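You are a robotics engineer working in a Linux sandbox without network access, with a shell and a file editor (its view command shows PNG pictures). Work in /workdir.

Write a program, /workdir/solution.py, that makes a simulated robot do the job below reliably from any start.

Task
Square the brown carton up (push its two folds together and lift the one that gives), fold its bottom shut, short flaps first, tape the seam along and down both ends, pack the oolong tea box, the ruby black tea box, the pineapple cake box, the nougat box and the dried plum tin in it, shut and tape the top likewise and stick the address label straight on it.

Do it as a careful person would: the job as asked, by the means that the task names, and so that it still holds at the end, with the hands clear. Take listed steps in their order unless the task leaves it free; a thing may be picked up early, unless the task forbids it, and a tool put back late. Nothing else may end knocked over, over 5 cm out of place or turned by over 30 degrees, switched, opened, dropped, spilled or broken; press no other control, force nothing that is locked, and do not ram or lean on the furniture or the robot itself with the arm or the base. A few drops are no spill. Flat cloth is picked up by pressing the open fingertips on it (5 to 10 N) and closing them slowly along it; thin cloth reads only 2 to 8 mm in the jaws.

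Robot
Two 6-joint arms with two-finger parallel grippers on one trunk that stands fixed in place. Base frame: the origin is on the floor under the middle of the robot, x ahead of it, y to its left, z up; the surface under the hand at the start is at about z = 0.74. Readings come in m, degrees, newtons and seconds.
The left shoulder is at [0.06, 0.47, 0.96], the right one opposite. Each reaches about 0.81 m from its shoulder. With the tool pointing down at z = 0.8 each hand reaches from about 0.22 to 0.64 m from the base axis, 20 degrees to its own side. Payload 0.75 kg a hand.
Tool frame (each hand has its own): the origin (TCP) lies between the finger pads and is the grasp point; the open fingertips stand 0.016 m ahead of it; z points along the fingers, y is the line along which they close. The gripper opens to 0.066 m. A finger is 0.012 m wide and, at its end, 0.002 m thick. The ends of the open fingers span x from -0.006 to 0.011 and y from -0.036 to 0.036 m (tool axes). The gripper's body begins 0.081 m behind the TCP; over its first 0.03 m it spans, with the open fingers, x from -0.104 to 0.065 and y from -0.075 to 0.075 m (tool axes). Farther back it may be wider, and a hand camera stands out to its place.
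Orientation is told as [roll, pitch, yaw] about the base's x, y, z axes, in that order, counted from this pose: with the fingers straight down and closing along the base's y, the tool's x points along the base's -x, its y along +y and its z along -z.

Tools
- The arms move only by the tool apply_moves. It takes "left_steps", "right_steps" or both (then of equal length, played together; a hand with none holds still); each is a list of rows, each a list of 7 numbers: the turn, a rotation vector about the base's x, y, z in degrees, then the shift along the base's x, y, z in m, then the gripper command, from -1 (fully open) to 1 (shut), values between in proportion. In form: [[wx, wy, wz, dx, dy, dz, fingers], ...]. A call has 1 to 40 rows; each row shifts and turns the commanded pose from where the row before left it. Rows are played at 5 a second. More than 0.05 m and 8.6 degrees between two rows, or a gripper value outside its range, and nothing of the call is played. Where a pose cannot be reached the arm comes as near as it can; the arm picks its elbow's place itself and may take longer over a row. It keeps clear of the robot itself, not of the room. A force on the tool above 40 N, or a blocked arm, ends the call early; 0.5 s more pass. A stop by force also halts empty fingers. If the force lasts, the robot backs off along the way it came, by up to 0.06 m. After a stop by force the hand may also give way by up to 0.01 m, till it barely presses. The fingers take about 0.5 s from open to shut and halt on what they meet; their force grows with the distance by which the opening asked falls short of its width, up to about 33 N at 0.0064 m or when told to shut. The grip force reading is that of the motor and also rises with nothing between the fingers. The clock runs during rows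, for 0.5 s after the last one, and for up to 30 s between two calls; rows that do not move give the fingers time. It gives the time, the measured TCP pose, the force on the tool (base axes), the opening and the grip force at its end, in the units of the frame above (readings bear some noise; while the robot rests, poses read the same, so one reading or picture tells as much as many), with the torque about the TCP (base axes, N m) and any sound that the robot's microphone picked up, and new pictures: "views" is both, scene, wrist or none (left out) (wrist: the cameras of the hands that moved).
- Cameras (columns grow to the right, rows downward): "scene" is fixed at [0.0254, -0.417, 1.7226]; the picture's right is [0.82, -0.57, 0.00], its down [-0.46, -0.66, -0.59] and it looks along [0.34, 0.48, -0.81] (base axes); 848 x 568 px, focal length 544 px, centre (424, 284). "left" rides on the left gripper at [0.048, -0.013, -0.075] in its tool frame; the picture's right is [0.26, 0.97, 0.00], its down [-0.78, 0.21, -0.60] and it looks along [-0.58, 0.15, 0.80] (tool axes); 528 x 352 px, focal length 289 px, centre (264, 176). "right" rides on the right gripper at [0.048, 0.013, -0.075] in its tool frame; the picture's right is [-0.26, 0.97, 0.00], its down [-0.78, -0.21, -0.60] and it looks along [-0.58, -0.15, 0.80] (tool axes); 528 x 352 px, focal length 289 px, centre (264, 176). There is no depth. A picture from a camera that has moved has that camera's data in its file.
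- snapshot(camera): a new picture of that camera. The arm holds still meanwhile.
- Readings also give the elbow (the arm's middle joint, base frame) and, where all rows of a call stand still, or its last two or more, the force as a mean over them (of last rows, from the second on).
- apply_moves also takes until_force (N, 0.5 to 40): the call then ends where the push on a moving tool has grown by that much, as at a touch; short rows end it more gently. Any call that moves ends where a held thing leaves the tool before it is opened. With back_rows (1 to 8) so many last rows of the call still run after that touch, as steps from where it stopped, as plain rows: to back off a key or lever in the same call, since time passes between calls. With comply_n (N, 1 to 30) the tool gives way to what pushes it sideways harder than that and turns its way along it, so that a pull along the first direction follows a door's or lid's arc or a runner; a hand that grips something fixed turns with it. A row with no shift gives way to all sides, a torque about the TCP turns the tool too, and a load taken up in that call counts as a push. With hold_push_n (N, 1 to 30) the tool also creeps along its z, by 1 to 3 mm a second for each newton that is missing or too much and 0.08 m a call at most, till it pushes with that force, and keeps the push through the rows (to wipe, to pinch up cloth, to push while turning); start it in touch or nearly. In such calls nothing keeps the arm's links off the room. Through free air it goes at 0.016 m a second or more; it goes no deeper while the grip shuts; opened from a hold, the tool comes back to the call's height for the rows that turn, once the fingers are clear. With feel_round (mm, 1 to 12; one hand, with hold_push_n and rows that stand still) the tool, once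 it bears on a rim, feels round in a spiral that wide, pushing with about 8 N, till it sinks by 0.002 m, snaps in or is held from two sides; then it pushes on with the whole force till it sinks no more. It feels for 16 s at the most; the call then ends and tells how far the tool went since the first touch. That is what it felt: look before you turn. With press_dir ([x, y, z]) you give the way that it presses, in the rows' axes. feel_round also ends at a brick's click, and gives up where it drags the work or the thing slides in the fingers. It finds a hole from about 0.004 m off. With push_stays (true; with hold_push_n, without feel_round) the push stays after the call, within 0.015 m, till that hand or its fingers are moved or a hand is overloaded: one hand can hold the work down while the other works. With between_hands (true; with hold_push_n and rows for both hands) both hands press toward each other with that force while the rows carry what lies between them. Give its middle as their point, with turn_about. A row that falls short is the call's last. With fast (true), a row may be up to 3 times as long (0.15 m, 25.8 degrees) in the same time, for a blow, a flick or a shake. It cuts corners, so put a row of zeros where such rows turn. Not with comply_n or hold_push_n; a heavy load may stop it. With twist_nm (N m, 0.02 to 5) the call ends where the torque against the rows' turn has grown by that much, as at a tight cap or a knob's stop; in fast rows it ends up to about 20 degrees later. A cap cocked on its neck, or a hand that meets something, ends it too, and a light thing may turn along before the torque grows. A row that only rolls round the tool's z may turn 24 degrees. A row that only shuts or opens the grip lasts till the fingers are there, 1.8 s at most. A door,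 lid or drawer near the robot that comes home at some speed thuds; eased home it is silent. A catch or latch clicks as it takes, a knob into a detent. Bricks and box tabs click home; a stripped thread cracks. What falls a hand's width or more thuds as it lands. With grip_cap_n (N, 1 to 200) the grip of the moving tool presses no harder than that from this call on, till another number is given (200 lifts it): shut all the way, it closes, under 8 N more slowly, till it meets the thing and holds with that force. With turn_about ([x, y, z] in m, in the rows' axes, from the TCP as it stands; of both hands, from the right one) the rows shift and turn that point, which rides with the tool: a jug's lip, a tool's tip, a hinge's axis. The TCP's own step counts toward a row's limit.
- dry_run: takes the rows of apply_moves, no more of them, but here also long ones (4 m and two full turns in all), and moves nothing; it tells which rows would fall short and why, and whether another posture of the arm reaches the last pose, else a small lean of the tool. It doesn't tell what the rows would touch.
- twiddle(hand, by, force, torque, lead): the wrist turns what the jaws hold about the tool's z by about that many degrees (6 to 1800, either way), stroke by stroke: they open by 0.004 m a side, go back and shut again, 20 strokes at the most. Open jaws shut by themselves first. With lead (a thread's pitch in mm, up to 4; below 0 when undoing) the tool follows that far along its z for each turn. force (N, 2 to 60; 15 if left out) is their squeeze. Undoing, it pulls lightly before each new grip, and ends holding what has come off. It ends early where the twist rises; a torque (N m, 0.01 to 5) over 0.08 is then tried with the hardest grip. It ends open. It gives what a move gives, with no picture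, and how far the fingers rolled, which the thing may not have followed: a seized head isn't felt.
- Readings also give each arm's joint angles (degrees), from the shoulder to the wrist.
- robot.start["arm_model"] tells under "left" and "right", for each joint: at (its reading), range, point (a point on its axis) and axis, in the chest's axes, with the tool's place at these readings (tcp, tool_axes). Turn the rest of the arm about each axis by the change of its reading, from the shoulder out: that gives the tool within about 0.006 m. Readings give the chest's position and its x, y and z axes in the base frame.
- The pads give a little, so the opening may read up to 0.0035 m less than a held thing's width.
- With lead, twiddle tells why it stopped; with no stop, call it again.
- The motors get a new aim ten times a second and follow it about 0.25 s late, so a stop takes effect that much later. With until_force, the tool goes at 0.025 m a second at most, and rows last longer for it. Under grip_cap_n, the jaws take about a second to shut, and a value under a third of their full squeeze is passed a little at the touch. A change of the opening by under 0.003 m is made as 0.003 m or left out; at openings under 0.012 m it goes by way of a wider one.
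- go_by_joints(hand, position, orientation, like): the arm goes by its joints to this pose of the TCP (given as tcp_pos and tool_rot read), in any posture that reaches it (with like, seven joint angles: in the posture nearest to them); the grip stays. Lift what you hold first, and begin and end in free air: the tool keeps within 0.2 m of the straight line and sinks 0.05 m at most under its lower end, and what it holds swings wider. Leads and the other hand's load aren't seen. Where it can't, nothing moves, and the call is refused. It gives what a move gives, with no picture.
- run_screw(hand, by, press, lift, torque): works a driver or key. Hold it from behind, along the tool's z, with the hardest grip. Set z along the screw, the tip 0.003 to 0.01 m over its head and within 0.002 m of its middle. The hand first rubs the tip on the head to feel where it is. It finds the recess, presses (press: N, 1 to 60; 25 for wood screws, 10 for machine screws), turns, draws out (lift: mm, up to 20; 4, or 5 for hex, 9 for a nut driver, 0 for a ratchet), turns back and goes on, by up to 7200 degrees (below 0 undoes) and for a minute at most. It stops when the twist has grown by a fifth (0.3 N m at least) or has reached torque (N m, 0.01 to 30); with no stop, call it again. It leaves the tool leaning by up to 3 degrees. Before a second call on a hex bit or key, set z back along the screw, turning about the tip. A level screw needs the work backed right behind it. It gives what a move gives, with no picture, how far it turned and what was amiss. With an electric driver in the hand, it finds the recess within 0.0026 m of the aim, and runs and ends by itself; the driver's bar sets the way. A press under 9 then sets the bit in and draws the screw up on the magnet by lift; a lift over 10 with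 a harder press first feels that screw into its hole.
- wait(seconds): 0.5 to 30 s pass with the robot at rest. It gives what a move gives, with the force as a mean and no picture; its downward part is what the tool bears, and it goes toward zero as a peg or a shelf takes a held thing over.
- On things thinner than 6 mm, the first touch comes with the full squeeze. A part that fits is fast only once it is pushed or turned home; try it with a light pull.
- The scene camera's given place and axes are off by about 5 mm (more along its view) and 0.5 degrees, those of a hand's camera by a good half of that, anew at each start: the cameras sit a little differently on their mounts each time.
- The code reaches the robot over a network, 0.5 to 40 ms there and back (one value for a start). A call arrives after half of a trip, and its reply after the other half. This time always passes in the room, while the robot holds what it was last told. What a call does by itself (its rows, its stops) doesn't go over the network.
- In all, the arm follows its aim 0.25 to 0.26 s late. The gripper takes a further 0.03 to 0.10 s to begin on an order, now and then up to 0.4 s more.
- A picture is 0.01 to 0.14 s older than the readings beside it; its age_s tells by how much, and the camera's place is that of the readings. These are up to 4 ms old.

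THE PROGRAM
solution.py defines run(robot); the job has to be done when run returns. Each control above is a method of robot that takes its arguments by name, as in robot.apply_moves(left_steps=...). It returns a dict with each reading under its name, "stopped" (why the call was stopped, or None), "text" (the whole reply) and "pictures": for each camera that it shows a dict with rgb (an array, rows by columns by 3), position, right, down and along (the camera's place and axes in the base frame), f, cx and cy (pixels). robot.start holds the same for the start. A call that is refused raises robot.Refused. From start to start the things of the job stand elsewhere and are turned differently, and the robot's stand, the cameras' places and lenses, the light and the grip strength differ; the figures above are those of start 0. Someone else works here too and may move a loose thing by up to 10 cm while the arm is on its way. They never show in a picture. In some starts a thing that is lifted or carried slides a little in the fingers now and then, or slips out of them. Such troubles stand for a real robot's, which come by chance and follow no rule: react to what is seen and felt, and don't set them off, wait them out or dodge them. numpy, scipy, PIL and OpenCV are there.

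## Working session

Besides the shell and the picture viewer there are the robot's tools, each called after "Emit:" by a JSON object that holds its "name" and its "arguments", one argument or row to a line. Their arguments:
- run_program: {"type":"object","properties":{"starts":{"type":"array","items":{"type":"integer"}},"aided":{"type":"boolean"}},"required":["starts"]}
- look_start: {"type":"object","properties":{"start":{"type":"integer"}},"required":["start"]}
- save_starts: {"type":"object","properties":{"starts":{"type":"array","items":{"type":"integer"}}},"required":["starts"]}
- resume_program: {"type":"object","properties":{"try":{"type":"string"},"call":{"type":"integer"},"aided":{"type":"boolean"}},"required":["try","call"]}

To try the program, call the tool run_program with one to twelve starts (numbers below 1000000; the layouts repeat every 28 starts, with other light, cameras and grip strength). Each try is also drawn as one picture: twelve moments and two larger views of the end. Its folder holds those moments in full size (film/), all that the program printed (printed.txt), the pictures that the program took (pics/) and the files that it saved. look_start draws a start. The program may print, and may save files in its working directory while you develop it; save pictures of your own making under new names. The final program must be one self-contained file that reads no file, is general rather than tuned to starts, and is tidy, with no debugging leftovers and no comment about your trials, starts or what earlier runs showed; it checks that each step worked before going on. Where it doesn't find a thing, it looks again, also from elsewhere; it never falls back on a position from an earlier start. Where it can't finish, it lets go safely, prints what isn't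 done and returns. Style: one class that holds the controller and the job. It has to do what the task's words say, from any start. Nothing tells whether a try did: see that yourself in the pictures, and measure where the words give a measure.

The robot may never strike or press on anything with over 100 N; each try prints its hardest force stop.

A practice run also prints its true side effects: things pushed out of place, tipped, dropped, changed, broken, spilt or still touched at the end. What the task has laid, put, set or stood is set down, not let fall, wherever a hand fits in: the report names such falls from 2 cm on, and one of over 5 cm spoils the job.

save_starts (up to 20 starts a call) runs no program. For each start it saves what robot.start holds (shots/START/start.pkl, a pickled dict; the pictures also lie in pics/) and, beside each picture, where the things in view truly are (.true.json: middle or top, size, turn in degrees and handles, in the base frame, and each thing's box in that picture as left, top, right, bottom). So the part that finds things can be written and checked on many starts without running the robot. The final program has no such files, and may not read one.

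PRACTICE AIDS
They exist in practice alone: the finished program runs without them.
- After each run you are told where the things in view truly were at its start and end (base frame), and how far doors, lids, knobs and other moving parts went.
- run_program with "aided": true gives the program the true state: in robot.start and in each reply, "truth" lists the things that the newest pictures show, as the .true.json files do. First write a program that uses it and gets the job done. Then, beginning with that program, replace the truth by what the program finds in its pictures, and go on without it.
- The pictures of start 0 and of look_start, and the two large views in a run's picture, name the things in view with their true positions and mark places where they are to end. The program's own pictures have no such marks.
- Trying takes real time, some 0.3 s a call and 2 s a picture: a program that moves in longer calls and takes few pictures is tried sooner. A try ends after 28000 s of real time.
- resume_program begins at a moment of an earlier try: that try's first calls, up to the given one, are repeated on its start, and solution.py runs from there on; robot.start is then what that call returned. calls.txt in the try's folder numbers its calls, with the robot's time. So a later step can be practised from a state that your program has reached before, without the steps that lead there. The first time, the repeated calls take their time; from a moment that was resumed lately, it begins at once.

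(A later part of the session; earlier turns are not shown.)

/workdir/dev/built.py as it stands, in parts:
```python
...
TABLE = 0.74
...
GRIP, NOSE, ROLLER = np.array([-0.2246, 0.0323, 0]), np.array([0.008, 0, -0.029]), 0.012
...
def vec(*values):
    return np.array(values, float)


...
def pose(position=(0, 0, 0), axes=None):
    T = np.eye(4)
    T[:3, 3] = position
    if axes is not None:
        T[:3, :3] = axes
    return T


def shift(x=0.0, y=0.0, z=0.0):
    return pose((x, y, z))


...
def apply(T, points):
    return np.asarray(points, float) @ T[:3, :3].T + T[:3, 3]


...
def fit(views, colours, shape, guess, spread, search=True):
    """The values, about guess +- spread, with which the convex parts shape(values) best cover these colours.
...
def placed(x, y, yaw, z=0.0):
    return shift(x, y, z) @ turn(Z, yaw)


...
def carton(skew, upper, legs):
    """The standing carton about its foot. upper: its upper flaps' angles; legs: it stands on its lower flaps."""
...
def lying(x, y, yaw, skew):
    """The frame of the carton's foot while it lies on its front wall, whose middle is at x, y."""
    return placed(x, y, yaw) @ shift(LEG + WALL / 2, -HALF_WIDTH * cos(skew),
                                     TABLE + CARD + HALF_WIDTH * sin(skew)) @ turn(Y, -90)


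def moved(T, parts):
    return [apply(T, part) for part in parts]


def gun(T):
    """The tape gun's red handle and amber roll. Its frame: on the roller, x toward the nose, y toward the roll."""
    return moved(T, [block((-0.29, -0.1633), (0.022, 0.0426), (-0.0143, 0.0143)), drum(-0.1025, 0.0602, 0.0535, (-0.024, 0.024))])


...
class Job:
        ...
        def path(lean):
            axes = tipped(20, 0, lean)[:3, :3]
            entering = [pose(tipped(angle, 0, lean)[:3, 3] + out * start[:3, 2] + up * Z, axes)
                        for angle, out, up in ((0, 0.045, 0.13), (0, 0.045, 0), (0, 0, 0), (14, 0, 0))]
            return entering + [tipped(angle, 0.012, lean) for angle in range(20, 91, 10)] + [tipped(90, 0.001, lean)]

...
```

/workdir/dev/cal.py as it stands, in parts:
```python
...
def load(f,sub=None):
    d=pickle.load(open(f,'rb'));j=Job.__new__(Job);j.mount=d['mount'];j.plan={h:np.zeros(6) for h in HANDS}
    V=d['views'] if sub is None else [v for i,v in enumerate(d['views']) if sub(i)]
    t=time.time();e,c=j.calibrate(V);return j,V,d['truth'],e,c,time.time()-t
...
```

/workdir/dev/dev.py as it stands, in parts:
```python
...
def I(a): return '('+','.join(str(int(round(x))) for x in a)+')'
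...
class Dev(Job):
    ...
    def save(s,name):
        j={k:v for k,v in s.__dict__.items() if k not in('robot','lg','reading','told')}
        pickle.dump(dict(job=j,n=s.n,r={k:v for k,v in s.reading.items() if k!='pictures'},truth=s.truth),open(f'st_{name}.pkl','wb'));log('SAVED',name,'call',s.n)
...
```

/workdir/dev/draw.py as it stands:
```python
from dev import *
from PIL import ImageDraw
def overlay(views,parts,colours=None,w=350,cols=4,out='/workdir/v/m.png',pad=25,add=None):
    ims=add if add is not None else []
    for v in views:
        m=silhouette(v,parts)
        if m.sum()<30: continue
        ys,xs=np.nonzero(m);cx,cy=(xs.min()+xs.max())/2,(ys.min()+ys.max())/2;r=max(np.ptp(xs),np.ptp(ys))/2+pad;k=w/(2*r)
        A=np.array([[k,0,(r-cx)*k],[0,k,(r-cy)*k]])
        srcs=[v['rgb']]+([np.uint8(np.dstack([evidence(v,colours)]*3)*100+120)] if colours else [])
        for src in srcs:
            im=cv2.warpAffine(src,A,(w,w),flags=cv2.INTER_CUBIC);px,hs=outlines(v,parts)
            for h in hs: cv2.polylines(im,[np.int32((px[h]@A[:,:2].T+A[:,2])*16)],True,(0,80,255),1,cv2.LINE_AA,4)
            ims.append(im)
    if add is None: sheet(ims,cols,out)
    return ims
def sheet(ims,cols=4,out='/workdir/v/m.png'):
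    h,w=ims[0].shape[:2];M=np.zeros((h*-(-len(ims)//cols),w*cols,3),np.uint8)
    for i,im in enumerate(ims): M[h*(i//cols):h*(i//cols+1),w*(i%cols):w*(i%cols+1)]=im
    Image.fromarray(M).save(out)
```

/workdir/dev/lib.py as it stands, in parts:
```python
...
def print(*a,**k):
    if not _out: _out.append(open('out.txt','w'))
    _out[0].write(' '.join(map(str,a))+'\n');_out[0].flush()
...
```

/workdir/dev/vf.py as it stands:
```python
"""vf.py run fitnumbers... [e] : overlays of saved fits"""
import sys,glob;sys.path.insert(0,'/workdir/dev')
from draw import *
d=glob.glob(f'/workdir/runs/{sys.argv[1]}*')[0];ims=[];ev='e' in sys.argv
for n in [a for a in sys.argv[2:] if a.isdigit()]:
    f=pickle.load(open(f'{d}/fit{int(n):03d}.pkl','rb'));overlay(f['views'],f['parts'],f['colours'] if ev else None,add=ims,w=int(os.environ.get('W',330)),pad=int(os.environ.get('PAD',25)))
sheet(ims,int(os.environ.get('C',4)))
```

Emit:
{"name": "run_program", "arguments": {
  "starts": [1,2,3,4,9,16],
  "aided": true
}}

```text
start 1: the program ran to its end; ended at 135 s after 70 calls; force stops 0; side effects: none; picture: runs/091_start1/film.png
truly, at the start (base frame, m): brown carton middle [0.423, 0.102, 0.742], turned -90.0 degrees; oolong tea box middle [0.517, 0.412, 0.766], turned -102.0 degrees; brown carton inside top [0.378, 0.103, 0.818], turned -90.0 degrees; ruby black tea box middle [0.498, 0.32, 0.766], turned -102.0 degrees; pineapple cake box middle [0.406, 0.434, 0.764], turned -102.0 degrees; nougat box middle [0.387, 0.342, 0.764], turned -102.0 degrees; dried plum tin middle [0.302, 0.408, 0.766], turned -102.0 degrees; address label middle [0.444, -0.442, 0.815], turned -74.0 degrees; white parts board middle [0.411, 0.385, 0.743], turned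 -102.0 degrees; brown carton back bottom flap middle [0.333, -0.047, 0.751], turned to 0.0 degrees (shut 90.0, open 0.0); brown carton right bottom flap middle [0.337, -0.082, 0.744], turned to -0.0 degrees (shut 90.0, open 0.0); brown carton left bottom flap middle [0.338, 0.138, 0.748], turned to 0.0 degrees (shut 90.0, open 0.0); brown carton back wall middle [0.422, -0.047, 0.751], turned to 178.0 degrees (shut 90.0, open 0.0); brown carton front bottom flap middle [0.334, 0.103, 0.742], turned to 0.0 degrees (shut 90.0, open 0.0); brown carton left wall middle [0.423, 0.138, 0.748], turned to 2.0 degrees (shut 90.0, open 0.0); brown carton right wall middle [0.422, -0.083, 0.744], turned to 2.0 degrees (shut 90.0, open 0.0)
truly, at the end (base frame, m): brown carton middle [0.441, 0.093, 0.742], turned -93.0 degrees; oolong tea box middle [0.517, 0.412, 0.766], turned -102.0 degrees; brown carton inside top [0.397, 0.096, 0.818], turned -93.0 degrees; ruby black tea box middle [0.498, 0.32, 0.766], turned -102.0 degrees; pineapple cake box middle [0.406, 0.434, 0.764], turned -102.0 degrees; nougat box middle [0.387, 0.342, 0.764], turned -102.0 degrees; dried plum tin middle [0.302, 0.408, 0.766], turned -102.0 degrees; address label middle [0.444, -0.442, 0.815], turned -74.0 degrees; brown carton back bottom flap middle [0.347, -0.02, 0.838], turned to 0.0 degrees (shut 90.0, open 0.0); brown carton right bottom flap middle [0.348, -0.072, 0.789], turned to 0.0 degrees (shut 90.0, open 0.0); brown carton left bottom flap middle [0.359, 0.15, 0.792], turned to 0.3 degrees (shut 90.0, open 0.0); brown carton front bottom flap middle [0.353, 0.098, 0.742], turned to 0.9 degrees (shut 90.0, open 0.0); brown carton back wall middle [0.435, -0.024, 0.838], turned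 to 141.8 degrees (shut 90.0, open 0.0); brown carton left wall middle [0.444, 0.146, 0.792], turned to 38.2 degrees (shut 90.0, open 0.0); brown carton back top flap middle [0.524, -0.029, 0.838], turned to 0.0 degrees (shut 90.0, open 0.0); brown carton right top flap middle [0.518, -0.081, 0.789], turned to -0.0 degrees (shut 90.0, open 0.0)
truly, parts that move: brown carton back bottom flap turns from 90 (shut) to 0 (open) degrees: 0 at the start, 0 to 0 on the way, 0 at the end; brown carton right bottom flap turns from 90 (shut) to 0 (open) degrees: -0 at the start, -0 to -0 on the way, 0 at the end; brown carton left bottom flap turns from 90 (shut) to 0 (open) degrees: 0 at the start, 0 to 0.3 on the way, 0.3 at the end; brown carton back wall turns from 90 (shut) to 0 (open) degrees: 178 at the start, 80.7 to 178 on the way, 141.8 at the end; brown carton front bottom flap turns from 90 (shut) to 0 (open) degrees: 0 at the start, 0 to 0.9 on the way, 0.9 at the end; brown carton left wall turns from 90 (shut) to 0 (open) degrees: 2 at the start, 2 to 99.4 on the way, 38.2 at the end; brown carton right wall turns from 90 (shut) to 0 (open) degrees: 2 at the start, 2 to 99.3 on the way, 38.2 at the end; brown carton right top flap turns from 90 (shut) to 0 (open) degrees: -0 at the start, -0 to -0 on the way, -0 at the end

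start 2: the program ran to its end; ended at 145 s after 74 calls; force stops 0; side effects: parcel back bottom is still touched; picture: runs/091_start2/film.png
truly, at the start (base frame, m): brown carton middle [0.47, 0.155, 0.742], turned -90.0 degrees; oolong tea box middle [0.55, 0.479, 0.766], turned -91.0 degrees; brown carton inside top [0.425, 0.155, 0.818], turned -90.0 degrees; ruby black tea box middle [0.548, 0.385, 0.766], turned -91.0 degrees; pineapple cake box middle [0.437, 0.481, 0.764], turned -91.0 degrees; nougat box middle [0.435, 0.387, 0.764], turned -91.0 degrees; dried plum tin middle [0.339, 0.435, 0.766], turned -91.0 degrees; address label middle [0.437, -0.394, 0.815], turned -74.0 degrees; brown carton back bottom flap middle [0.381, 0.005, 0.751], turned to 0.0 degrees (shut 90.0, open 0.0); brown carton front bottom flap middle [0.381, 0.155, 0.742], turned to 0.0 degrees (shut 90.0, open 0.0); brown carton left bottom flap middle [0.385, 0.19, 0.748], turned to 0.0 degrees (shut 90.0, open 0.0); brown carton back wall middle [0.47, 0.005, 0.751], turned to 178.0 degrees (shut 90.0, open 0.0); brown carton right wall middle [0.47, -0.03, 0.744], turned to 2.0 degrees (shut 90.0, open 0.0); brown carton left wall middle [0.47, 0.19, 0.748], turned to 2.0 degrees (shut 90.0, open 0.0); brown carton back top flap middle [0.559, 0.005, 0.751], turned to 0.0 degrees (shut 90.0, open 0.0); white parts board middle [0.451, 0.433, 0.743], turned -91.0 degrees
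truly, at the end (base frame, m): brown carton middle [0.342, 0.079, 0.87], turned -88.0 degrees; oolong tea box middle [0.55, 0.479, 0.766], turned -91.0 degrees; brown carton inside top [0.42, 0.082, 0.912], turned -88.0 degrees; ruby black tea box middle [0.548, 0.385, 0.766], turned -91.0 degrees; pineapple cake box middle [0.437, 0.481, 0.764], turned -91.0 degrees; nougat box middle [0.435, 0.387, 0.764], turned -91.0 degrees; dried plum tin middle [0.339, 0.435, 0.766], turned -91.0 degrees; address label middle [0.437, -0.394, 0.815], turned -74.0 degrees; brown carton back bottom flap middle [0.449, -0.031, 0.957], turned to 0.1 degrees (shut 90.0, open 0.0); brown carton front bottom flap middle [0.345, 0.08, 0.958], turned to 0.5 degrees (shut 90.0, open 0.0); brown carton back wall middle [0.446, -0.033, 0.868], turned to 139.9 degrees (shut 90.0, open 0.0); brown carton left bottom flap middle [0.394, 0.136, 0.952], turned to 0.0 degrees (shut 90.0, open 0.0); brown carton right bottom flap middle [0.399, -0.087, 0.955], turned to 0.1 degrees (shut 90.0, open 0.0); brown carton left wall middle [0.391, 0.134, 0.867], turned to 40.1 degrees (shut 90.0, open 0.0); brown carton right wall middle [0.396, -0.088, 0.871], turned to 40.1 degrees (shut 90.0, open 0.0); brown carton back top flap middle [0.443, -0.034, 0.779], turned to 0.0 degrees (shut 90.0, open 0.0)
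truly, parts that move: brown carton back bottom flap turns from 90 (shut) to 0 (open) degrees: 0 at the start, -5.2 to 0.1 on the way, 0.1 at the end; brown carton front bottom flap turns from 90 (shut) to 0 (open) degrees: 0 at the start, 0 to 0.5 on the way, 0.5 at the end; brown carton left bottom flap turns from 90 (shut) to 0 (open) degrees: 0 at the start, 0 to 0 on the way, 0 at the end; brown carton back wall turns from 90 (shut) to 0 (open) degrees: 178 at the start, 95.3 to 178 on the way, 139.9 at the end; brown carton right wall turns from 90 (shut) to 0 (open) degrees: 2 at the start, 2 to 40.1 on the way, 40.1 at the end; brown carton left wall turns from 90 (shut) to 0 (open) degrees: 2 at the start, 2 to 84.7 on the way, 40.1 at the end; brown carton back top flap turns from 90 (shut) to 0 (open) degrees: 0 at the start, 0 to 0 on the way, 0 at the end; brown carton left top flap turns from 90 (shut) to 0 (open) degrees: 0 at the start, 0 to 0 on the way, 0 at the end

start 3: the program ran to its end; ended at 147 s after 74 calls; force stops 1, the hardest at 46 N; side effects: parcel back bottom is still touched; picture: runs/091_start3/film.png
truly, at the start (base frame, m): brown carton middle [0.473, 0.102, 0.742], turned -89.0 degrees; oolong tea box middle [0.566, 0.381, 0.766], turned -96.0 degrees; brown carton inside top [0.428, 0.101, 0.818], turned -89.0 degrees; ruby black tea box middle [0.555, 0.288, 0.766], turned -96.0 degrees; pineapple cake box middle [0.454, 0.394, 0.764], turned -96.0 degrees; nougat box middle [0.443, 0.301, 0.764], turned -96.0 degrees; dried plum tin middle [0.352, 0.358, 0.766], turned -96.0 degrees; address label middle [0.415, -0.431, 0.815], turned -102.0 degrees; brown carton back bottom flap middle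 [0.386, -0.05, 0.751], turned to 0.0 degrees (shut 90.0, open 0.0); brown carton front bottom flap middle [0.384, 0.1, 0.742], turned to 0.0 degrees (shut 90.0, open 0.0); brown carton left bottom flap middle [0.387, 0.135, 0.748], turned to 0.0 degrees (shut 90.0, open 0.0); brown carton back wall middle [0.475, -0.048, 0.751], turned to 178.0 degrees (shut 90.0, open 0.0); brown carton left wall middle [0.472, 0.137, 0.748], turned to 2.0 degrees (shut 90.0, open 0.0); white parts board middle [0.463, 0.346, 0.743], turned -96.0 degrees; brown carton back top flap middle [0.564, -0.047, 0.751], turned to 0.0 degrees (shut 90.0, open 0.0); brown carton front top flap middle [0.562, 0.103, 0.742], turned to 0.0 degrees (shut 90.0, open 0.0)
truly, at the end (base frame, m): brown carton middle [0.346, 0.072, 0.872], turned -88.0 degrees; oolong tea box middle [0.566, 0.381, 0.766], turned -96.0 degrees; brown carton inside top [0.426, 0.077, 0.911], turned -88.0 degrees; ruby black tea box middle [0.555, 0.288, 0.766], turned -96.0 degrees; pineapple cake box middle [0.454, 0.394, 0.764], turned -96.0 degrees; nougat box middle [0.443, 0.301, 0.764], turned -96.0 degrees; dried plum tin middle [0.352, 0.358, 0.766], turned -96.0 degrees; address label middle [0.415, -0.431, 0.815], turned -102.0 degrees; brown carton back bottom flap middle [0.45, -0.039, 0.959], turned to 1.6 degrees (shut 90.0, open 0.0); brown carton front bottom flap middle [0.352, 0.076, 0.96], turned to 0.7 degrees (shut 90.0, open 0.0); brown carton back wall middle [0.446, -0.043, 0.871], turned to 142.9 degrees (shut 90.0, open 0.0); brown carton right bottom flap middle [0.405, -0.092, 0.961], turned to 0.3 degrees (shut 90.0, open 0.0); brown carton left bottom flap middle [0.398, 0.129, 0.951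], turned to 0.0 degrees (shut 90.0, open 0.0); brown carton right wall middle [0.399, -0.097, 0.876], turned to 37.1 degrees (shut 90.0, open 0.0); brown carton left wall middle [0.393, 0.125, 0.866], turned to 37.1 degrees (shut 90.0, open 0.0); brown carton back top flap middle [0.44, -0.047, 0.782], turned to 0.4 degrees (shut 90.0, open 0.0)
truly, parts that move: brown carton back bottom flap turns from 90 (shut) to 0 (open) degrees: 0 at the start, -5.9 to 1.6 on the way, 1.6 at the end; brown carton front bottom flap turns from 90 (shut) to 0 (open) degrees: 0 at the start, 0 to 0.7 on the way, 0.7 at the end; brown carton left bottom flap turns from 90 (shut) to 0 (open) degrees: 0 at the start, 0 to 0 on the way, 0 at the end; brown carton back wall turns from 90 (shut) to 0 (open) degrees: 178 at the start, 96 to 178 on the way, 142.9 at the end; brown carton left wall turns from 90 (shut) to 0 (open) degrees: 2 at the start, 2 to 84 on the way, 37.1 at the end; brown carton back top flap turns from 90 (shut) to 0 (open) degrees: 0 at the start, 0 to 0.4 on the way, 0.4 at the end; brown carton front top flap turns from 90 (shut) to 0 (open) degrees: 0 at the start, 0 to 0.1 on the way, 0.1 at the end; brown carton right bottom flap turns from 90 (shut) to 0 (open) degrees: -0 at the start, -0 to 0.3 on the way, 0.3 at the end

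start 4: the program ran to its end; ended at 157 s after 84 calls; force stops 0; side effects: parcel back bottom is still touched; picture: runs/091_start4/film.png
truly, at the start (base frame, m): brown carton middle [0.47, 0.005, 0.742], turned -90.0 degrees; oolong tea box middle [0.558, 0.325, 0.766], turned -77.0 degrees; brown carton inside top [0.425, 0.005, 0.818], turned -90.0 degrees; ruby black tea box middle [0.578, 0.233, 0.766], turned -77.0 degrees; pineapple cake box middle [0.447, 0.3, 0.764], turned -77.0 degrees; nougat box middle [0.468, 0.208, 0.764], turned -77.0 degrees; dried plum tin middle [0.363, 0.233, 0.766], turned -77.0 degrees; address label middle [0.474, -0.527, 0.815], turned -101.0 degrees; brown carton back bottom flap middle [0.381, -0.145, 0.751], turned to 0.0 degrees (shut 90.0, open 0.0); white parts board middle [0.472, 0.258, 0.743], turned -77.0 degrees; brown carton back wall middle [0.47, -0.145, 0.751], turned to 178.0 degrees (shut 90.0, open 0.0); brown carton front bottom flap middle [0.381, 0.005, 0.742], turned to 0.0 degrees (shut 90.0, open 0.0); brown carton left bottom flap middle [0.385, 0.04, 0.748], turned to 0.0 degrees (shut 90.0, open 0.0); brown carton left wall middle [0.47, 0.04, 0.748], turned to 2.0 degrees (shut 90.0, open 0.0); brown carton back top flap middle [0.559, -0.145, 0.751], turned to 0.0 degrees (shut 90.0, open 0.0); brown carton left top flap middle [0.555, 0.04, 0.748], turned to 0.0 degrees (shut 90.0, open 0.0)
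truly, at the end (base frame, m): brown carton middle [0.334, 0.002, 0.873], turned -92.0 degrees; oolong tea box middle [0.558, 0.325, 0.766], turned -77.0 degrees; brown carton inside top [0.407, 0.0, 0.924], turned -92.0 degrees; ruby black tea box middle [0.578, 0.233, 0.766], turned -77.0 degrees; pineapple cake box middle [0.447, 0.3, 0.764], turned -77.0 degrees; nougat box middle [0.468, 0.208, 0.764], turned -77.0 degrees; dried plum tin middle [0.363, 0.233, 0.766], turned -77.0 degrees; address label middle [0.474, -0.527, 0.815], turned -101.0 degrees; brown carton front bottom flap middle [0.326, 0.003, 0.961], turned to -1.4 degrees (shut 90.0, open 0.0); brown carton back bottom flap middle [0.419, -0.121, 0.97], turned to -5.9 degrees (shut 90.0, open 0.0); brown carton left bottom flap middle [0.377, 0.052, 0.961], turned to 0.0 degrees (shut 90.0, open 0.0); brown carton back wall middle [0.423, -0.122, 0.882], turned to 143.8 degrees (shut 90.0, open 0.0); brown carton right bottom flap middle [0.366, -0.17, 0.963], turned to 0.0 degrees (shut 90.0, open 0.0); brown carton left wall middle [0.384, 0.051, 0.876], turned to 36.2 degrees (shut 90.0, open 0.0); brown carton right wall middle [0.374, -0.171, 0.878], turned to 36.2 degrees (shut 90.0, open 0.0); brown carton front top flap middle [0.342, 0.001, 0.784], turned to 1.3 degrees (shut 90.0, open 0.0)
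truly, parts that move: brown carton back bottom flap turns from 90 (shut) to 0 (open) degrees: 0 at the start, -8.9 to 0 on the way, -5.9 at the end; brown carton back wall turns from 90 (shut) to 0 (open) degrees: 178 at the start, 97.5 to 178 on the way, 143.8 at the end; brown carton front bottom flap turns from 90 (shut) to 0 (open) degrees: 0 at the start, -10.6 to 0.4 on the way, -1.4 at the end; brown carton left bottom flap turns from 90 (shut) to 0 (open) degrees: 0 at the start, 0 to 0 on the way, 0 at the end; brown carton left wall turns from 90 (shut) to 0 (open) degrees: 2 at the start, 2 to 82.5 on the way, 36.2 at the end; brown carton back top flap turns from 90 (shut) to 0 (open) degrees: 0 at the start, 0 to 0 on the way, 0 at the end; brown carton left top flap turns from 90 (shut) to 0 (open) degrees: 0 at the start, 0 to 0 on the way, 0 at the end; brown carton right bottom flap turns from 90 (shut) to 0 (open) degrees: -0 at the start, -0 to -0 on the way, 0 at the end

start 9: the program ran to its end; ended at 243 s after 126 calls; force stops 0; side effects: parcel back bottom is still touched; parcel front bottom is still touched; picture: runs/091_start9/film.png
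truly, at the start (base frame, m): brown carton middle [0.52, 0.155, 0.742], turned -90.0 degrees; oolong tea box middle [0.586, 0.482, 0.766], turned -75.0 degrees; brown carton inside top [0.475, 0.155, 0.818], turned -90.0 degrees; ruby black tea box middle [0.61, 0.392, 0.766], turned -75.0 degrees; pineapple cake box middle [0.477, 0.454, 0.764], turned -75.0 degrees; nougat box middle [0.501, 0.363, 0.764], turned -75.0 degrees; dried plum tin middle [0.395, 0.384, 0.766], turned -75.0 degrees; address label middle [0.525, -0.394, 0.815], turned -80.0 degrees; brown carton back bottom flap middle [0.431, 0.005, 0.751], turned to 0.0 degrees (shut 90.0, open 0.0); brown carton right bottom flap middle [0.435, -0.03, 0.744], turned to -0.0 degrees (shut 90.0, open 0.0); brown carton back wall middle [0.52, 0.005, 0.751], turned to 178.0 degrees (shut 90.0, open 0.0); brown carton right wall middle [0.52, -0.03, 0.744], turned to 2.0 degrees (shut 90.0, open 0.0); brown carton front bottom flap middle [0.431, 0.155, 0.742], turned to 0.0 degrees (shut 90.0, open 0.0); brown carton left bottom flap middle [0.435, 0.19, 0.748], turned to 0.0 degrees (shut 90.0, open 0.0); brown carton back top flap middle [0.609, 0.005, 0.751], turned to 0.0 degrees (shut 90.0, open 0.0); brown carton left wall middle [0.52, 0.19, 0.748], turned to 2.0 degrees (shut 90.0, open 0.0)
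truly, at the end (base frame, m): brown carton middle [0.331, 0.023, 0.866], turned -86.0 degrees; oolong tea box middle [0.586, 0.482, 0.766], turned -75.0 degrees; brown carton inside top [0.407, 0.028, 0.911], turned -86.0 degrees; ruby black tea box middle [0.61, 0.392, 0.766], turned -75.0 degrees; pineapple cake box middle [0.477, 0.454, 0.764], turned -75.0 degrees; nougat box middle [0.501, 0.363, 0.764], turned -75.0 degrees; dried plum tin middle [0.395, 0.384, 0.766], turned -75.0 degrees; address label middle [0.525, -0.394, 0.815], turned -80.0 degrees; brown carton left bottom flap middle [0.404, 0.105, 0.913], turned to 90.0 degrees (shut 90.0, open 0.0); brown carton left wall middle [0.4, 0.143, 0.866], turned to 92.4 degrees (shut 90.0, open 0.0); brown carton back bottom flap middle [0.446, 0.037, 0.917], turned to 90.3 degrees (shut 90.0, open 0.0); brown carton front bottom flap middle [0.369, 0.025, 0.917], turned to 90.3 degrees (shut 90.0, open 0.0); brown carton back wall middle [0.484, 0.04, 0.866], turned to 87.6 degrees (shut 90.0, open 0.0); red tape gun middle [0.539, -0.214, 0.769], turned 5.0 degrees; brown carton right bottom flap middle [0.411, -0.042, 0.913], turned to 90.0 degrees (shut 90.0, open 0.0); brown carton left top flap middle [0.399, 0.144, 0.782], turned to -1.2 degrees (shut 90.0, open 0.0)
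truly, parts that move: brown carton back bottom flap turns from 90 (shut) to 0 (open) degrees: 0 at the start, -3.6 to 90.3 on the way, 90.3 at the end; brown carton right bottom flap turns from 90 (shut) to 0 (open) degrees: -0 at the start, -0.4 to 133 on the way, 90 at the end; brown carton back wall turns from 90 (shut) to 0 (open) degrees: 178 at the start, 45 to 178 on the way, 87.6 at the end; brown carton right wall turns from 90 (shut) to 0 (open) degrees: 2 at the start, 2 to 135 on the way, 92.4 at the end; brown carton front bottom flap turns from 90 (shut) to 0 (open) degrees: 0 at the start, -1.2 to 90.3 on the way, 90.3 at the end; brown carton left bottom flap turns from 90 (shut) to 0 (open) degrees: 0 at the start, -17.3 to 134.1 on the way, 90 at the end; brown carton back top flap turns from 90 (shut) to 0 (open) degrees: 0 at the start, -0.5 to 3 on the way, 0.7 at the end; brown carton left wall turns from 90 (shut) to 0 (open) degrees: 2 at the start, 2 to 135 on the way, 92.4 at the end

start 16: the program ran to its end; ended at 132 s after 66 calls; force stops 0; side effects: none; picture: runs/091_start16/film.png
truly, at the start (base frame, m): brown carton middle [0.42, 0.205, 0.742], turned -90.0 degrees; oolong tea box middle [0.534, 0.521, 0.766], turned -93.0 degrees; brown carton inside top [0.375, 0.205, 0.818], turned -90.0 degrees; ruby black tea box middle [0.53, 0.427, 0.766], turned -93.0 degrees; pineapple cake box middle [0.421, 0.527, 0.764], turned -93.0 degrees; nougat box middle [0.417, 0.433, 0.764], turned -93.0 degrees; dried plum tin middle [0.322, 0.484, 0.766], turned -93.0 degrees; address label middle [0.361, -0.33, 0.815], turned -103.0 degrees; brown carton back bottom flap middle [0.331, 0.055, 0.751],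 turned to 0.0 degrees (shut 90.0, open 0.0); brown carton back wall middle [0.42, 0.055, 0.751], turned to 178.0 degrees (shut 90.0, open 0.0); brown carton right wall middle [0.42, 0.02, 0.744], turned to 2.0 degrees (shut 90.0, open 0.0); brown carton front bottom flap middle [0.331, 0.205, 0.742], turned to 0.0 degrees (shut 90.0, open 0.0); red tape gun middle [0.423, -0.159, 0.769], turned 2.0 degrees; brown carton back top flap middle [0.509, 0.055, 0.751], turned to 0.0 degrees (shut 90.0, open 0.0); brown carton left bottom flap middle [0.335, 0.24, 0.748], turned to 0.0 degrees (shut 90.0, open 0.0); brown carton left wall middle [0.42, 0.24, 0.748], turned to 2.0 degrees (shut 90.0, open 0.0)
truly, at the end (base frame, m): brown carton middle [0.427, 0.193, 0.742], turned -89.0 degrees; oolong tea box middle [0.534, 0.521, 0.766], turned -93.0 degrees; brown carton inside top [0.382, 0.192, 0.818], turned -89.0 degrees; ruby black tea box middle [0.53, 0.427, 0.766], turned -93.0 degrees; pineapple cake box middle [0.421, 0.527, 0.764], turned -93.0 degrees; nougat box middle [0.417, 0.433, 0.764], turned -93.0 degrees; dried plum tin middle [0.322, 0.484, 0.766], turned -93.0 degrees; address label middle [0.361, -0.33, 0.815], turned -103.0 degrees; brown carton back bottom flap middle [0.339, 0.06, 0.817], turned to 0.0 degrees (shut 90.0, open 0.0); brown carton right bottom flap middle [0.344, 0.015, 0.778], turned to 0.3 degrees (shut 90.0, open 0.0); brown carton back wall middle [0.428, 0.061, 0.817], turned to 151.6 degrees (shut 90.0, open 0.0); brown carton front bottom flap middle [0.338, 0.192, 0.742], turned to 0.7 degrees (shut 90.0, open 0.0); brown carton left bottom flap middle [0.342, 0.237, 0.781], turned to -0.0 degrees (shut 90.0, open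 0.0); brown carton right wall middle [0.429, 0.016, 0.778], turned to 28.4 degrees (shut 90.0, open 0.0); brown carton left wall middle [0.427, 0.238, 0.781], turned to 28.4 degrees (shut 90.0, open 0.0); brown carton back top flap middle [0.517, 0.062, 0.817], turned to 0.0 degrees (shut 90.0, open 0.0)
truly, parts that move: brown carton back bottom flap turns from 90 (shut) to 0 (open) degrees: 0 at the start, 0 to 0 on the way, 0 at the end; brown carton back wall turns from 90 (shut) to 0 (open) degrees: 178 at the start, 96 to 178 on the way, 151.6 at the end; brown carton right wall turns from 90 (shut) to 0 (open) degrees: 2 at the start, 2 to 84 on the way, 28.4 at the end; brown carton front bottom flap turns from 90 (shut) to 0 (open) degrees: 0 at the start, 0 to 0.8 on the way, 0.7 at the end; brown carton back top flap turns from 90 (shut) to 0 (open) degrees: 0 at the start, 0 to 0 on the way, 0 at the end; brown carton left bottom flap turns from 90 (shut) to 0 (open) degrees: 0 at the start, -0.1 to 0 on the way, -0 at the end; brown carton left wall turns from 90 (shut) to 0 (open) degrees: 2 at the start, 2 to 84 on the way, 28.4 at the end; brown carton left top flap turns from 90 (shut) to 0 (open) degrees: 0 at the start, 0 to 0 on the way, 0 at the end
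```

```bash
cd /workdir; for d in $(ls -d runs/* | tail -6); do echo "== $d"; grep -v 'heard' $d/out.txt | tail -5 | cut -c1-220; done
```

```text
== runs/091_start1
   fit5 card n3 (444,93,-3,38) q0.77 sd(0,0,0,0)
       carton(441,93,742,-93,0) Kw=142 lw=38 rw=38 
SAVED opened call 66
  [69] !! left hand out of reach, approached as far as the arm can: row 5 (row 5: the arm would meet the robot's body; short by 0.008 m and 0.0 degrees)
FAILED stood Trouble('the left hand is out of reach') line [911, 617, 643]
== runs/091_start16
   fit5 card n3 (428,193,1,29) q0.76 sd(1,0,0,0)
       carton(427,193,742,-89,0) Kw=152 lw=28 rw=28 
SAVED opened call 62
  [65] !! left hand out of reach, approached as far as the arm can: row 4 (row 4: the arm would meet the robot's body; short by 0.014 m and 0.0 degrees)
FAILED stood Trouble('the left hand is out of reach') line [911, 617, 643]
== runs/091_start2
       carton(324,65,868,-91,90) Kw=141 lw=39 rw=39 
SAVED stood call 71
  [73] !! right hand out of reach, approached as far as the arm can: row 4 (row 4: the arm would meet the other arm; short by 0.009 m and 0.0 degrees)
FAILED square Trouble('the right hand is out of reach') line [935, 929, 617, 643]
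       carton(342,79,870,-88,92) 
== runs/091_start3
       carton(331,63,867,-91,90) Kw=143 lw=37 rw=37 
SAVED stood call 71
  [73] !! stopped in row 6 (right hand): the force on the tool passed its limit at 46 N (the readings are from after the stop) (hand on the other arm); the commanded pose is now the measured one
FAILED square Trouble('stopped in row 6 (right hand): the force on the tool passed its limit at 46 N (the readings are from after the stop) (hand on the other arm); the commanded pose is now the measured one') line [935,
       carton(346,72,872,-88,94) Kbf=2 
== runs/091_start4
SAVED opened call 71
       carton(331,3,877,-92,89) Kbf=-2 Kw=145 lw=35 rw=35 
SAVED stood call 80
FAILED square Trouble("the fingers missed the carton's flaps") line [938]
       carton(334,2,873,-92,85) Kbf=-6 
== runs/091_start9
SAVED folded call 115
   fit8 red n2 (455,-235,5) q0.53 sd(1,0,0)
   fit9 red n2 (464,-234,5) q0.37 sd(1,0,0)
   fit10 red n2 (464,-234,5) q0.38 sd(1,0,0)
FAILED taped Trouble('the tape gun is not to be seen') line [1192, 1063, 817, 778]
```

```bash
cd /workdir && for s in 16 4; do echo == $s; cut -c1-210 runs/091_start$s/out.txt | tail -n +5; done; python3 - <<'E'
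from PIL import Image
import glob
M=Image.new('RGB',(1500,800))
for i,s in enumerate((1,16,2,3,4,9)):
    f=sorted(glob.glob(f'/workdir/runs/091_start{s}/p0*.png'))[-1];M.paste(Image.open(f).crop((170,110,620,470)).resize((500,400),Image.LANCZOS),(500*(i%3),400*(i//3)))
M.save('/workdir/v/m.png')
E
```

```text
== 16
SAVED ready call 34
   fit4 card n3 (421,206,0,3) q0.83 sd(0,0,0,0)
       carton(420,205,742,-90,0) Kw=178 rw=2 
[41] 98s open_out l:(398,329,784) e(-1,0,5) r(0,-1,0) F(1,-1,1) w0 r:(399,-73,797) e(-3,1,14) r(1,-1,0) F(2,2,2) w0 
[44] 100s open_out l:(400,329,761) e(1,-1,1) r(0,0,0) F(-7,4,9) w0 r:(403,-78,762) e(1,-3,-2) r(0,0,0) F(-1,-1,2) w0 
[45] 102s open_out l:(401,323,760) e(5,8,5) r(0,-1,1) F(-7,18,20) w0 r:(403,-62,763) e(2,-1,-2) r(0,0,-1) F(4,5,-3) w0 
[46] 104s open_out l:(401,316,762) e(8,21,0) r(1,-1,3) F(-4,31,0) w0 r:(414,-65,767) e(17,-35,-18) r(-4,2,-2) F(-2,-35,-1) w0 
[47] 105s open_out l:(401,315,763) e(9,20,1) r(1,-1,3) F(-3,28,-1) w0 r:(416,-62,793) e(22,-33,-15) r(-3,1,-2) F(-1,-30,1) w0 
[48] 106s open_out l:(402,315,763) e(9,19,2) r(1,-1,3) F(-2,28,1) w0 r:(418,-47,835) e(27,-25,4) r(-1,0,-2) F(-1,-24,6) w0 
[49] 108s open_out l:(404,315,764) e(8,18,0) r(1,-1,2) F(-3,25,1) w0 r:(417,-29,858) e(28,-19,9) r(-1,-1,-2) F(-2,-27,16) w0 
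[50] 108s open_out l:(402,315,760) e(6,16,-3) r(1,-1,2) F(9,16,6) w0 r:(414,-10,876) e(26,-14,13) r(1,-2,-2) F(0,-18,12) w0 
[51] 109s open_out l:(398,312,768) e(2,10,-4) r(0,0,2) F(6,12,-4) w0 r:(411,7,889) e(23,-10,18) r(1,-2,-1) F(-1,-16,14) w0 
[52] 112s open_out l:(398,226,774) e(0,-2,0) r(-1,0,0) F(-3,4,2) w0 r:(397,-43,883) e(4,1,0) r(0,0,0) F(4,5,0) w0 
[53] 114s open_out l:(398,313,765) e(-1,-3,-1) r(-1,0,0) F(4,0,-4) w0 r:(402,0,872) e(2,-2,-2) r(0,0,0) F(-4,-8,-1) w0 
[54] 115s open_out l:(399,312,760) e(0,-4,2) r(-1,0,0) F(-10,8,20) w0 r:(405,-16,860) e(5,0,-2) r(0,0,0) F(5,7,-1) w0 
[55] 116s open_out l:(399,313,760) e(0,-5,2) r(-2,0,0) F(1,-3,12) w0 r:(405,-36,842) e(4,0,-1) r(0,0,0) F(4,7,-2) w0 
[56] 118s open_out l:(396,331,894) e(0,0,0) r(0,0,0) F(0,-1,-4) w0 r:(405,-60,963) e(3,1,1) r(0,1,0) F(0,0,-3) w0 
   fit5 card n3 (428,193,1,29) q0.76 sd(1,0,0,0)
       carton(427,193,742,-89,0) Kw=152 lw=28 rw=28 
SAVED opened call 62
  [65] !! left hand out of reach, approached as far as the arm can: row 4 (row 4: the arm would meet the robot's body; short by 0.014 m and 0.0 degrees)
FAILED stood Trouble('the left hand is out of reach') line [911, 617, 643]
== 4
   fit5 red n3 (388,-379,3) q0.38 sd(1,1,1)
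       carton(470,5,742,-90,0) Kw=178 lw=2 rw=2 
   fit6 red n3 (403,-212,14) q0.09 sd(1,2,1)
   fit7 red n5 (389,-378,5) q0.40 sd(1,0,0)
SAVED ready call 43
   fit8 card n3 (467,6,0,3) q0.77 sd(0,0,0,0)
[50] 106s open_out l:(447,130,789) e(2,0,9) r(0,-1,0) F(2,0,2) w0 r:(445,-276,795) e(-1,-2,10) r(1,-1,0) F(1,0,2) w0 
[53] 108s open_out l:(445,133,761) e(0,3,1) r(0,0,0) F(-8,7,8) w0 r:(444,-276,764) e(-1,-2,0) r(0,0,0) F(1,2,2) w0 
[54] 110s open_out l:(448,123,760) e(6,7,7) r(0,-1,1) F(-4,9,18) w0 r:(444,-263,763) e(-2,-1,-1) r(0,1,0) F(0,1,2) w0 
[55] 111s open_out l:(451,118,764) e(12,26,-6) r(1,0,2) F(-3,28,1) w0 r:(451,-263,766) e(3,-22,-7) r(-1,1,-1) F(-2,-25,-1) w0 
[56] 112s open_out l:(453,116,765) e(14,25,-4) r(1,0,2) F(-2,25,-1) w0 r:(452,-260,790) e(6,-23,-8) r(-1,1,-1) F(-2,-23,-1) w0 
[57] 114s open_out l:(452,117,765) e(13,24,-4) r(0,0,3) F(2,16,-1) w0 r:(454,-249,824) e(11,-22,0) r(-1,0,-1) F(-1,-21,3) w0 
[58] 115s open_out l:(454,116,766) e(11,25,-9) r(1,1,2) F(-3,21,-2) w0 r:(455,-229,857) e(14,-18,11) r(0,-2,-1) F(-1,-18,9) w0 
[59] 116s open_out l:(452,116,762) e(9,22,-12) r(1,1,2) F(2,13,1) w0 r:(456,-208,878) e(17,-12,16) r(1,-2,-1) F(2,-12,9) w0 
[60] 117s open_out l:(446,116,763) e(5,17,-15) r(1,1,2) F(6,7,-4) w0 r:(456,-193,888) e(18,-11,16) r(1,-2,-2) F(-2,-15,14) w0 
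[61] 119s open_out l:(437,29,774) e(-2,4,-7) r(0,0,1) F(-5,5,2) w0 r:(442,-244,883) e(3,-2,1) r(0,0,0) F(4,2,-1) w0 
[62] 121s open_out l:(442,120,761) e(-3,3,-6) r(0,0,0) F(5,-3,-4) w0 r:(446,-199,874) e(2,-1,0) r(0,0,0) F(-4,-4,0) w0 
[63] 122s open_out l:(444,118,760) e(-2,1,2) r(-1,0,0) F(-8,8,11) w0 r:(446,-217,860) e(1,-1,-2) r(0,0,0) F(5,3,-2) w0 
[64] 123s open_out l:(444,118,760) e(-2,-1,2) r(-1,0,0) F(-1,0,12) w0 r:(447,-236,844) e(2,-1,0) r(0,0,0) F(1,0,2) w0 
[65] 126s open_out l:(443,135,887) e(1,2,-4) r(0,0,1) F(-1,0,-4) w0 r:(451,-262,962) e(5,-1,0) r(0,0,-1) F(0,1,-3) w0 
   fit9 card n3 (470,1,1,29) q0.59 sd(0,0,0,0)
       carton(473,0,742,-89,0) Kw=153 lw=27 rw=27 
SAVED opened call 71
       carton(331,3,877,-92,89) Kbf=-2 Kw=145 lw=35 rw=35 
SAVED stood call 80
FAILED square Trouble("the fingers missed the carton's flaps") line [938]
       carton(334,2,873,-92,85) Kbf=-6 
```

View /workdir/v/m.png

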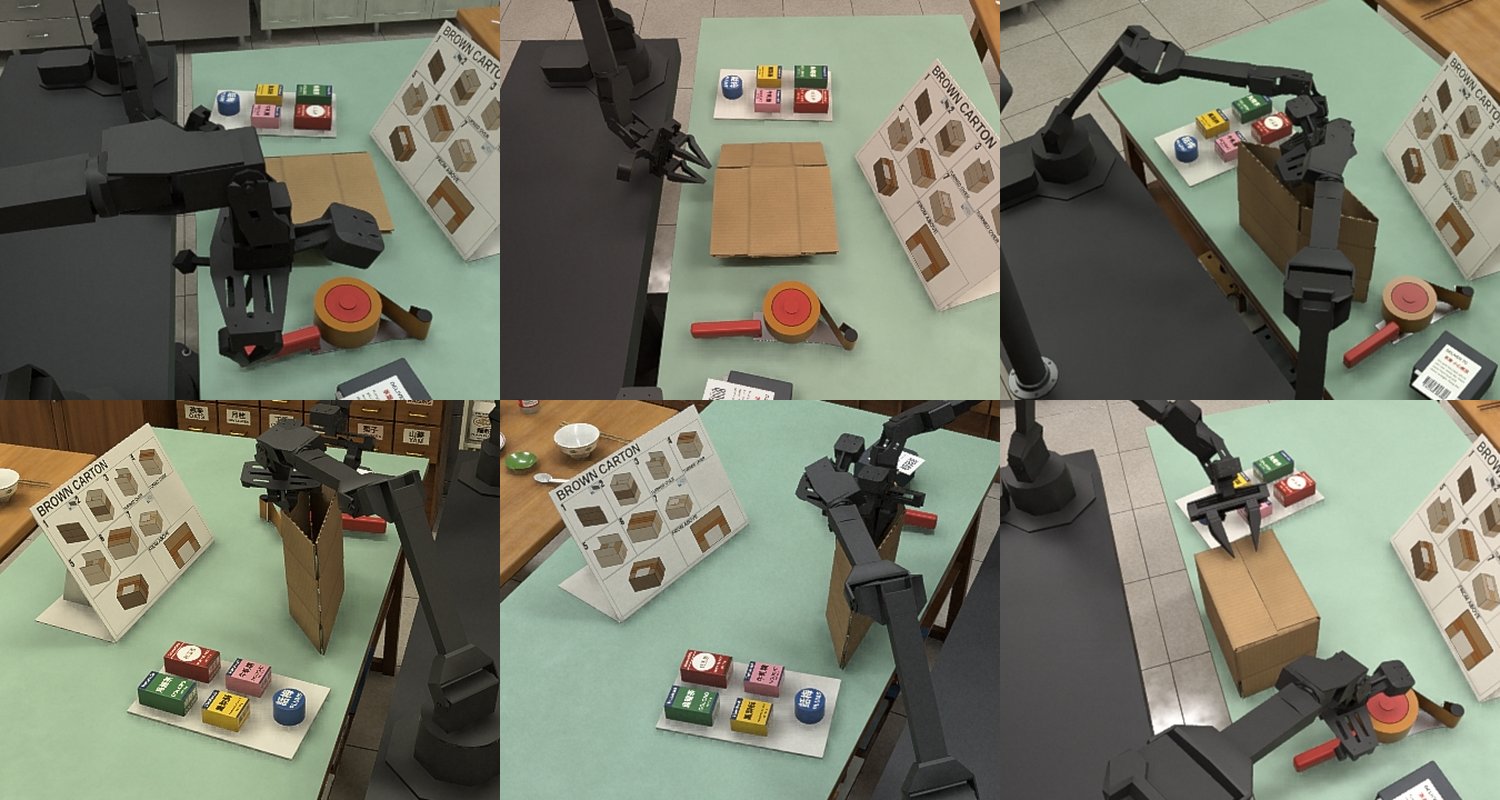

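```bash
cd /workdir && python3 - <<'E'
import re
t=open('runs/091_start4/log.txt').read().split('--- ')[1:]
for c in t:
    n=int(c.split()[0])
    if n>=72:
        g=lambda k:(re.search(k+r': (.*)',c) or [0,''])[1]
        print(c.split('\n')[0][:20],*[g(h+k) for h in('left','right') for k in('_tcp_pos','_force','_gripper_width')])
E
grep -v heard runs/091_start9/out.txt | tail -22 | cut -c1-170; W=380 C=4 python3 dev/vf.py 091_start9 8 9
```

```text
72 apply_moves {} [0.3454, 0.0779, 1.0657] [-2.9, 5.3, -1.7] 0.0659 [0.2989, -0.4589, 1.0612] [4.1, 0.3, 1.3] 0.0654
73 apply_moves {} [0.3232, -0.0778, 0.9382] [-0.6, 3.5, 1.5] 0.0499 [0.2972, -0.4598, 1.0609] [3.4, 0.1, 1.3] 0.0654
74 apply_moves {} [0.3218, -0.0726, 0.8038] [-1.4, 5.1, 2.9] 0.0499 [0.2969, -0.4599, 1.0608] [3.4, 0.6, 0.5] 0.0654
75 apply_moves {} [0.3233, -0.0715, 0.8057] [-0.5, 5.2, 2.1] 0.0499 [0.2968, -0.4599, 1.0608] [3.8, 1.4, 1.6] 0.0654
76 apply_moves {} [0.3226, -0.0734, 0.8085] [-0.6, 5.1, 1.6] 0.0499 [0.2967, -0.46, 1.0607] [2.9, 0.3, 0.9] 0.0654
77 apply_moves {} [0.3945, -0.0743, 0.8611] [-0.6, 1.0, -4.4] 0.0501 [0.2965, -0.4599, 1.0605] [2.8, 0.7, 1.5] 0.0654
78 apply_moves {} [0.396, -0.0742, 0.8638] [-0.6, 1.9, -3.4] 0.0026 [0.2964, -0.46, 1.0604] [3.1, 0.8, 0.1] 0.0654
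79 apply_moves {} [0.4196, -0.0642, 0.9821] [3.1, -4.5, 1.0] 0.0026 [0.2959, -0.4602, 1.0607] [2.5, 0.4, 0.5] 0.0654
80 snapshot {'camera      
81 apply_moves {} [0.4212, -0.0627, 0.9816] [3.6, -2.0, 0.6] 0.0026 [0.3583, -0.0707, 1.0416] [-3.3, -8.6, -3.5] 0.0498
82 apply_moves {} [0.432, -0.0533, 0.9814] [-5.5, 17.2, -8.9] 0.0029 [0.3608, -0.0419, 0.9994] [-5.2, -15.9, 26.9] 0.0499
83 apply_moves {} [0.4217, -0.0628, 0.9857] [-5.7, 6.3, -2.5] 0.0026 [0.3521, -0.0367, 0.9615] [0.9, 0.2, 1.6] 0.0
84 snapshot {'camera      
[52] 109s open_out l:(488,175,775) e(-1,-2,0) r(-1,0,0) F(-3,4,0) w0 r:(489,-90,880) e(5,-2,0) r(0,0,0) F(6,4,1) w0 
[53] 111s open_out l:(492,266,765) e(-1,-3,-1) r(-1,0,0) F(5,-2,-4) w0 r:(495,-48,872) e(2,-2,-1) r(0,0,-1) F(-7,-8,-1) w0 
[54] 112s open_out l:(493,265,759) e(0,-3,1) r(-1,0,-1) F(-4,2,2) w0 r:(496,-65,859) e(2,-1,-3) r(0,0,-1) F(7,6,-2) w0 
[55] 113s open_out l:(493,265,758) e(0,-4,0) r(-1,0,0) F(2,-2,9) w0 r:(497,-84,841) e(2,-1,-2) r(0,0,0) F(6,7,-3) w0 
[56] 116s open_out l:(490,283,893) e(1,-1,1) r(0,0,0) F(0,0,-3) w0 r:(501,-109,961) e(5,1,-1) r(0,0,0) F(0,0,-4) w0 
   fit5 card n3 (526,146,0,31) q0.74 sd(0,0,0,0)
       carton(530,144,742,-90,0) Kw=150 lw=30 rw=30 
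SAVED opened call 62
       carton(387,75,867,-90,90) Kw=142 lw=38 rw=38 
SAVED stood call 69
   fit6 card n3 (407,42,2,91,-2,3,2,-5) q0.74 sd(1,1,0,1,1,1,1,1)
       carton(332,31,866,-88,90) Kw=90 lbf=-6 lw=90 rw=90 
SAVED square call 84
       carton(332,33,866,-86,90) Kw=92 lbf=107 lw=88 rbf=102 rw=88 
SAVED short call 93
   fit7 card n2 (404,33,4,95,85,90,93,90) q0.85 sd(0,1,0,1,3,5,2,12)
       carton(331,23,866,-86,90) Kbf=90 Kw=88 fbf=90 lbf=90 lw=92 rbf=90 
SAVED folded call 115
   fit8 red n2 (455,-235,5) q0.53 sd(1,0,0)
   fit9 red n2 (464,-234,5) q0.37 sd(1,0,0)
   fit10 red n2 (464,-234,5) q0.38 sd(1,0,0)
FAILED taped Trouble('the tape gun is not to be seen') line [1192, 1063, 817, 778]
```

View /workdir/v/m.png

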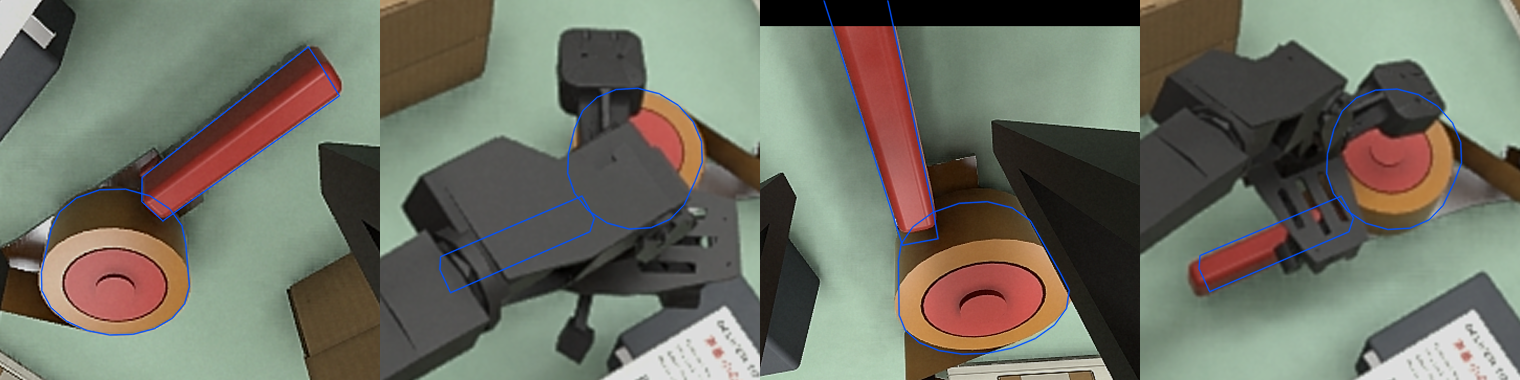

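```bash
cd /workdir && cat > /tmp/t5.py <<'E'
import sys,pickle,glob;sys.path.insert(0,'/workdir/dev')
from dev import *
for d in sorted(glob.glob('/workdir/runs/091*'))+['/workdir/runs/089_start0']:
    print(d[-8:],{h:np.round(z,1).tolist() for h,z in pickle.load(open(sorted(glob.glob(d+'/st_*'))[0],'rb'))['job']['zero'].items()})
    for fn in sorted(glob.glob(d+'/fit*.pkl')):
        f=pickle.load(open(fn,'rb'))
        if 'guess' not in f: continue
        if f['by'] in('see_gun',):
            sh=lambda p:gun(placed(*p[:3],TABLE+.029+p[3])@pose(-GRIP));t=f['truth'].get('red tape gun')
            tr=apply(placed(*t['centre'][:2],t['yaw']),GRIP-GC)[:2] if t else (0,0)
            p,q,sd=fit(f['views'],f['colours'],sh,(*f['p'],0),(.02,.02,5,.008));print('  gun',fn[-7:-4],len(f['views']),I(f['p']*(1000,1000,1)),'->',I(p*(1000,1000,1,1000)),round(q,2),I(sd*(1000,1000,1,1000)),'truth',I(vec(*tr)*1000))
        if f['by']=='see_lying_carton':
            sh=lambda p:moved(shift(z=p[4])@lying(*p[:4]),carton(p[3],[0]*4,True))
            p,q,sd=fit(f['views'],f['colours'],sh,(*f['p'],0),(.02,.02,5,2,.008));print('  carton',fn[-7:-4],I(f['p']*(1000,1000,1,1)),'->',I(p*(1000,1000,1,1,1000)),round(q,2),I(sd*(1000,1000,1,1,1000)),'truth',I(vec(*f['truth']['brown carton']['centre'])*1000))
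E
python3 /tmp/t5.py
```

```text
1_start1 {'left': [0.6, -0.0, -0.1, -1.3, -0.4, 3.7], 'right': [0.1, 0.2, -0.3, -0.3, -0.5, -1.1]}
_start16 {'left': [0.1, -0.1, -0.5, 0.2, 1.0, 2.1], 'right': [-0.9, -0.3, -0.3, 3.0, -0.2, 1.6]}
1_start2 {'left': [0.4, 0.1, 0.2, -0.5, -1.3, -0.6], 'right': [0.6, 0.3, -0.2, -0.7, -2.1, -3.0]}
1_start3 {'left': [-0.1, 0.4, -0.0, 2.5, 2.3, 0.2], 'right': [0.5, 0.3, -0.2, 1.2, -1.4, 5.1]}
1_start4 {'left': [-0.1, -0.3, 0.0, 0.8, 1.6, -0.2], 'right': [-0.7, -0.3, -0.5, 2.7, 1.9, 0.4]}
1_start9 {'left': [0.1, 0.1, -0.1, 0.9, 2.2, 3.0], 'right': [-1.1, -0.0, -0.2, 3.8, 1.1, 0.5]}
9_start0 {'left': [-0.7, 0.1, -0.1, 0.2, -1.9, -0.2], 'right': [-1.3, 0.0, 0.1, 2.1, 0.5, -0.8]}
```

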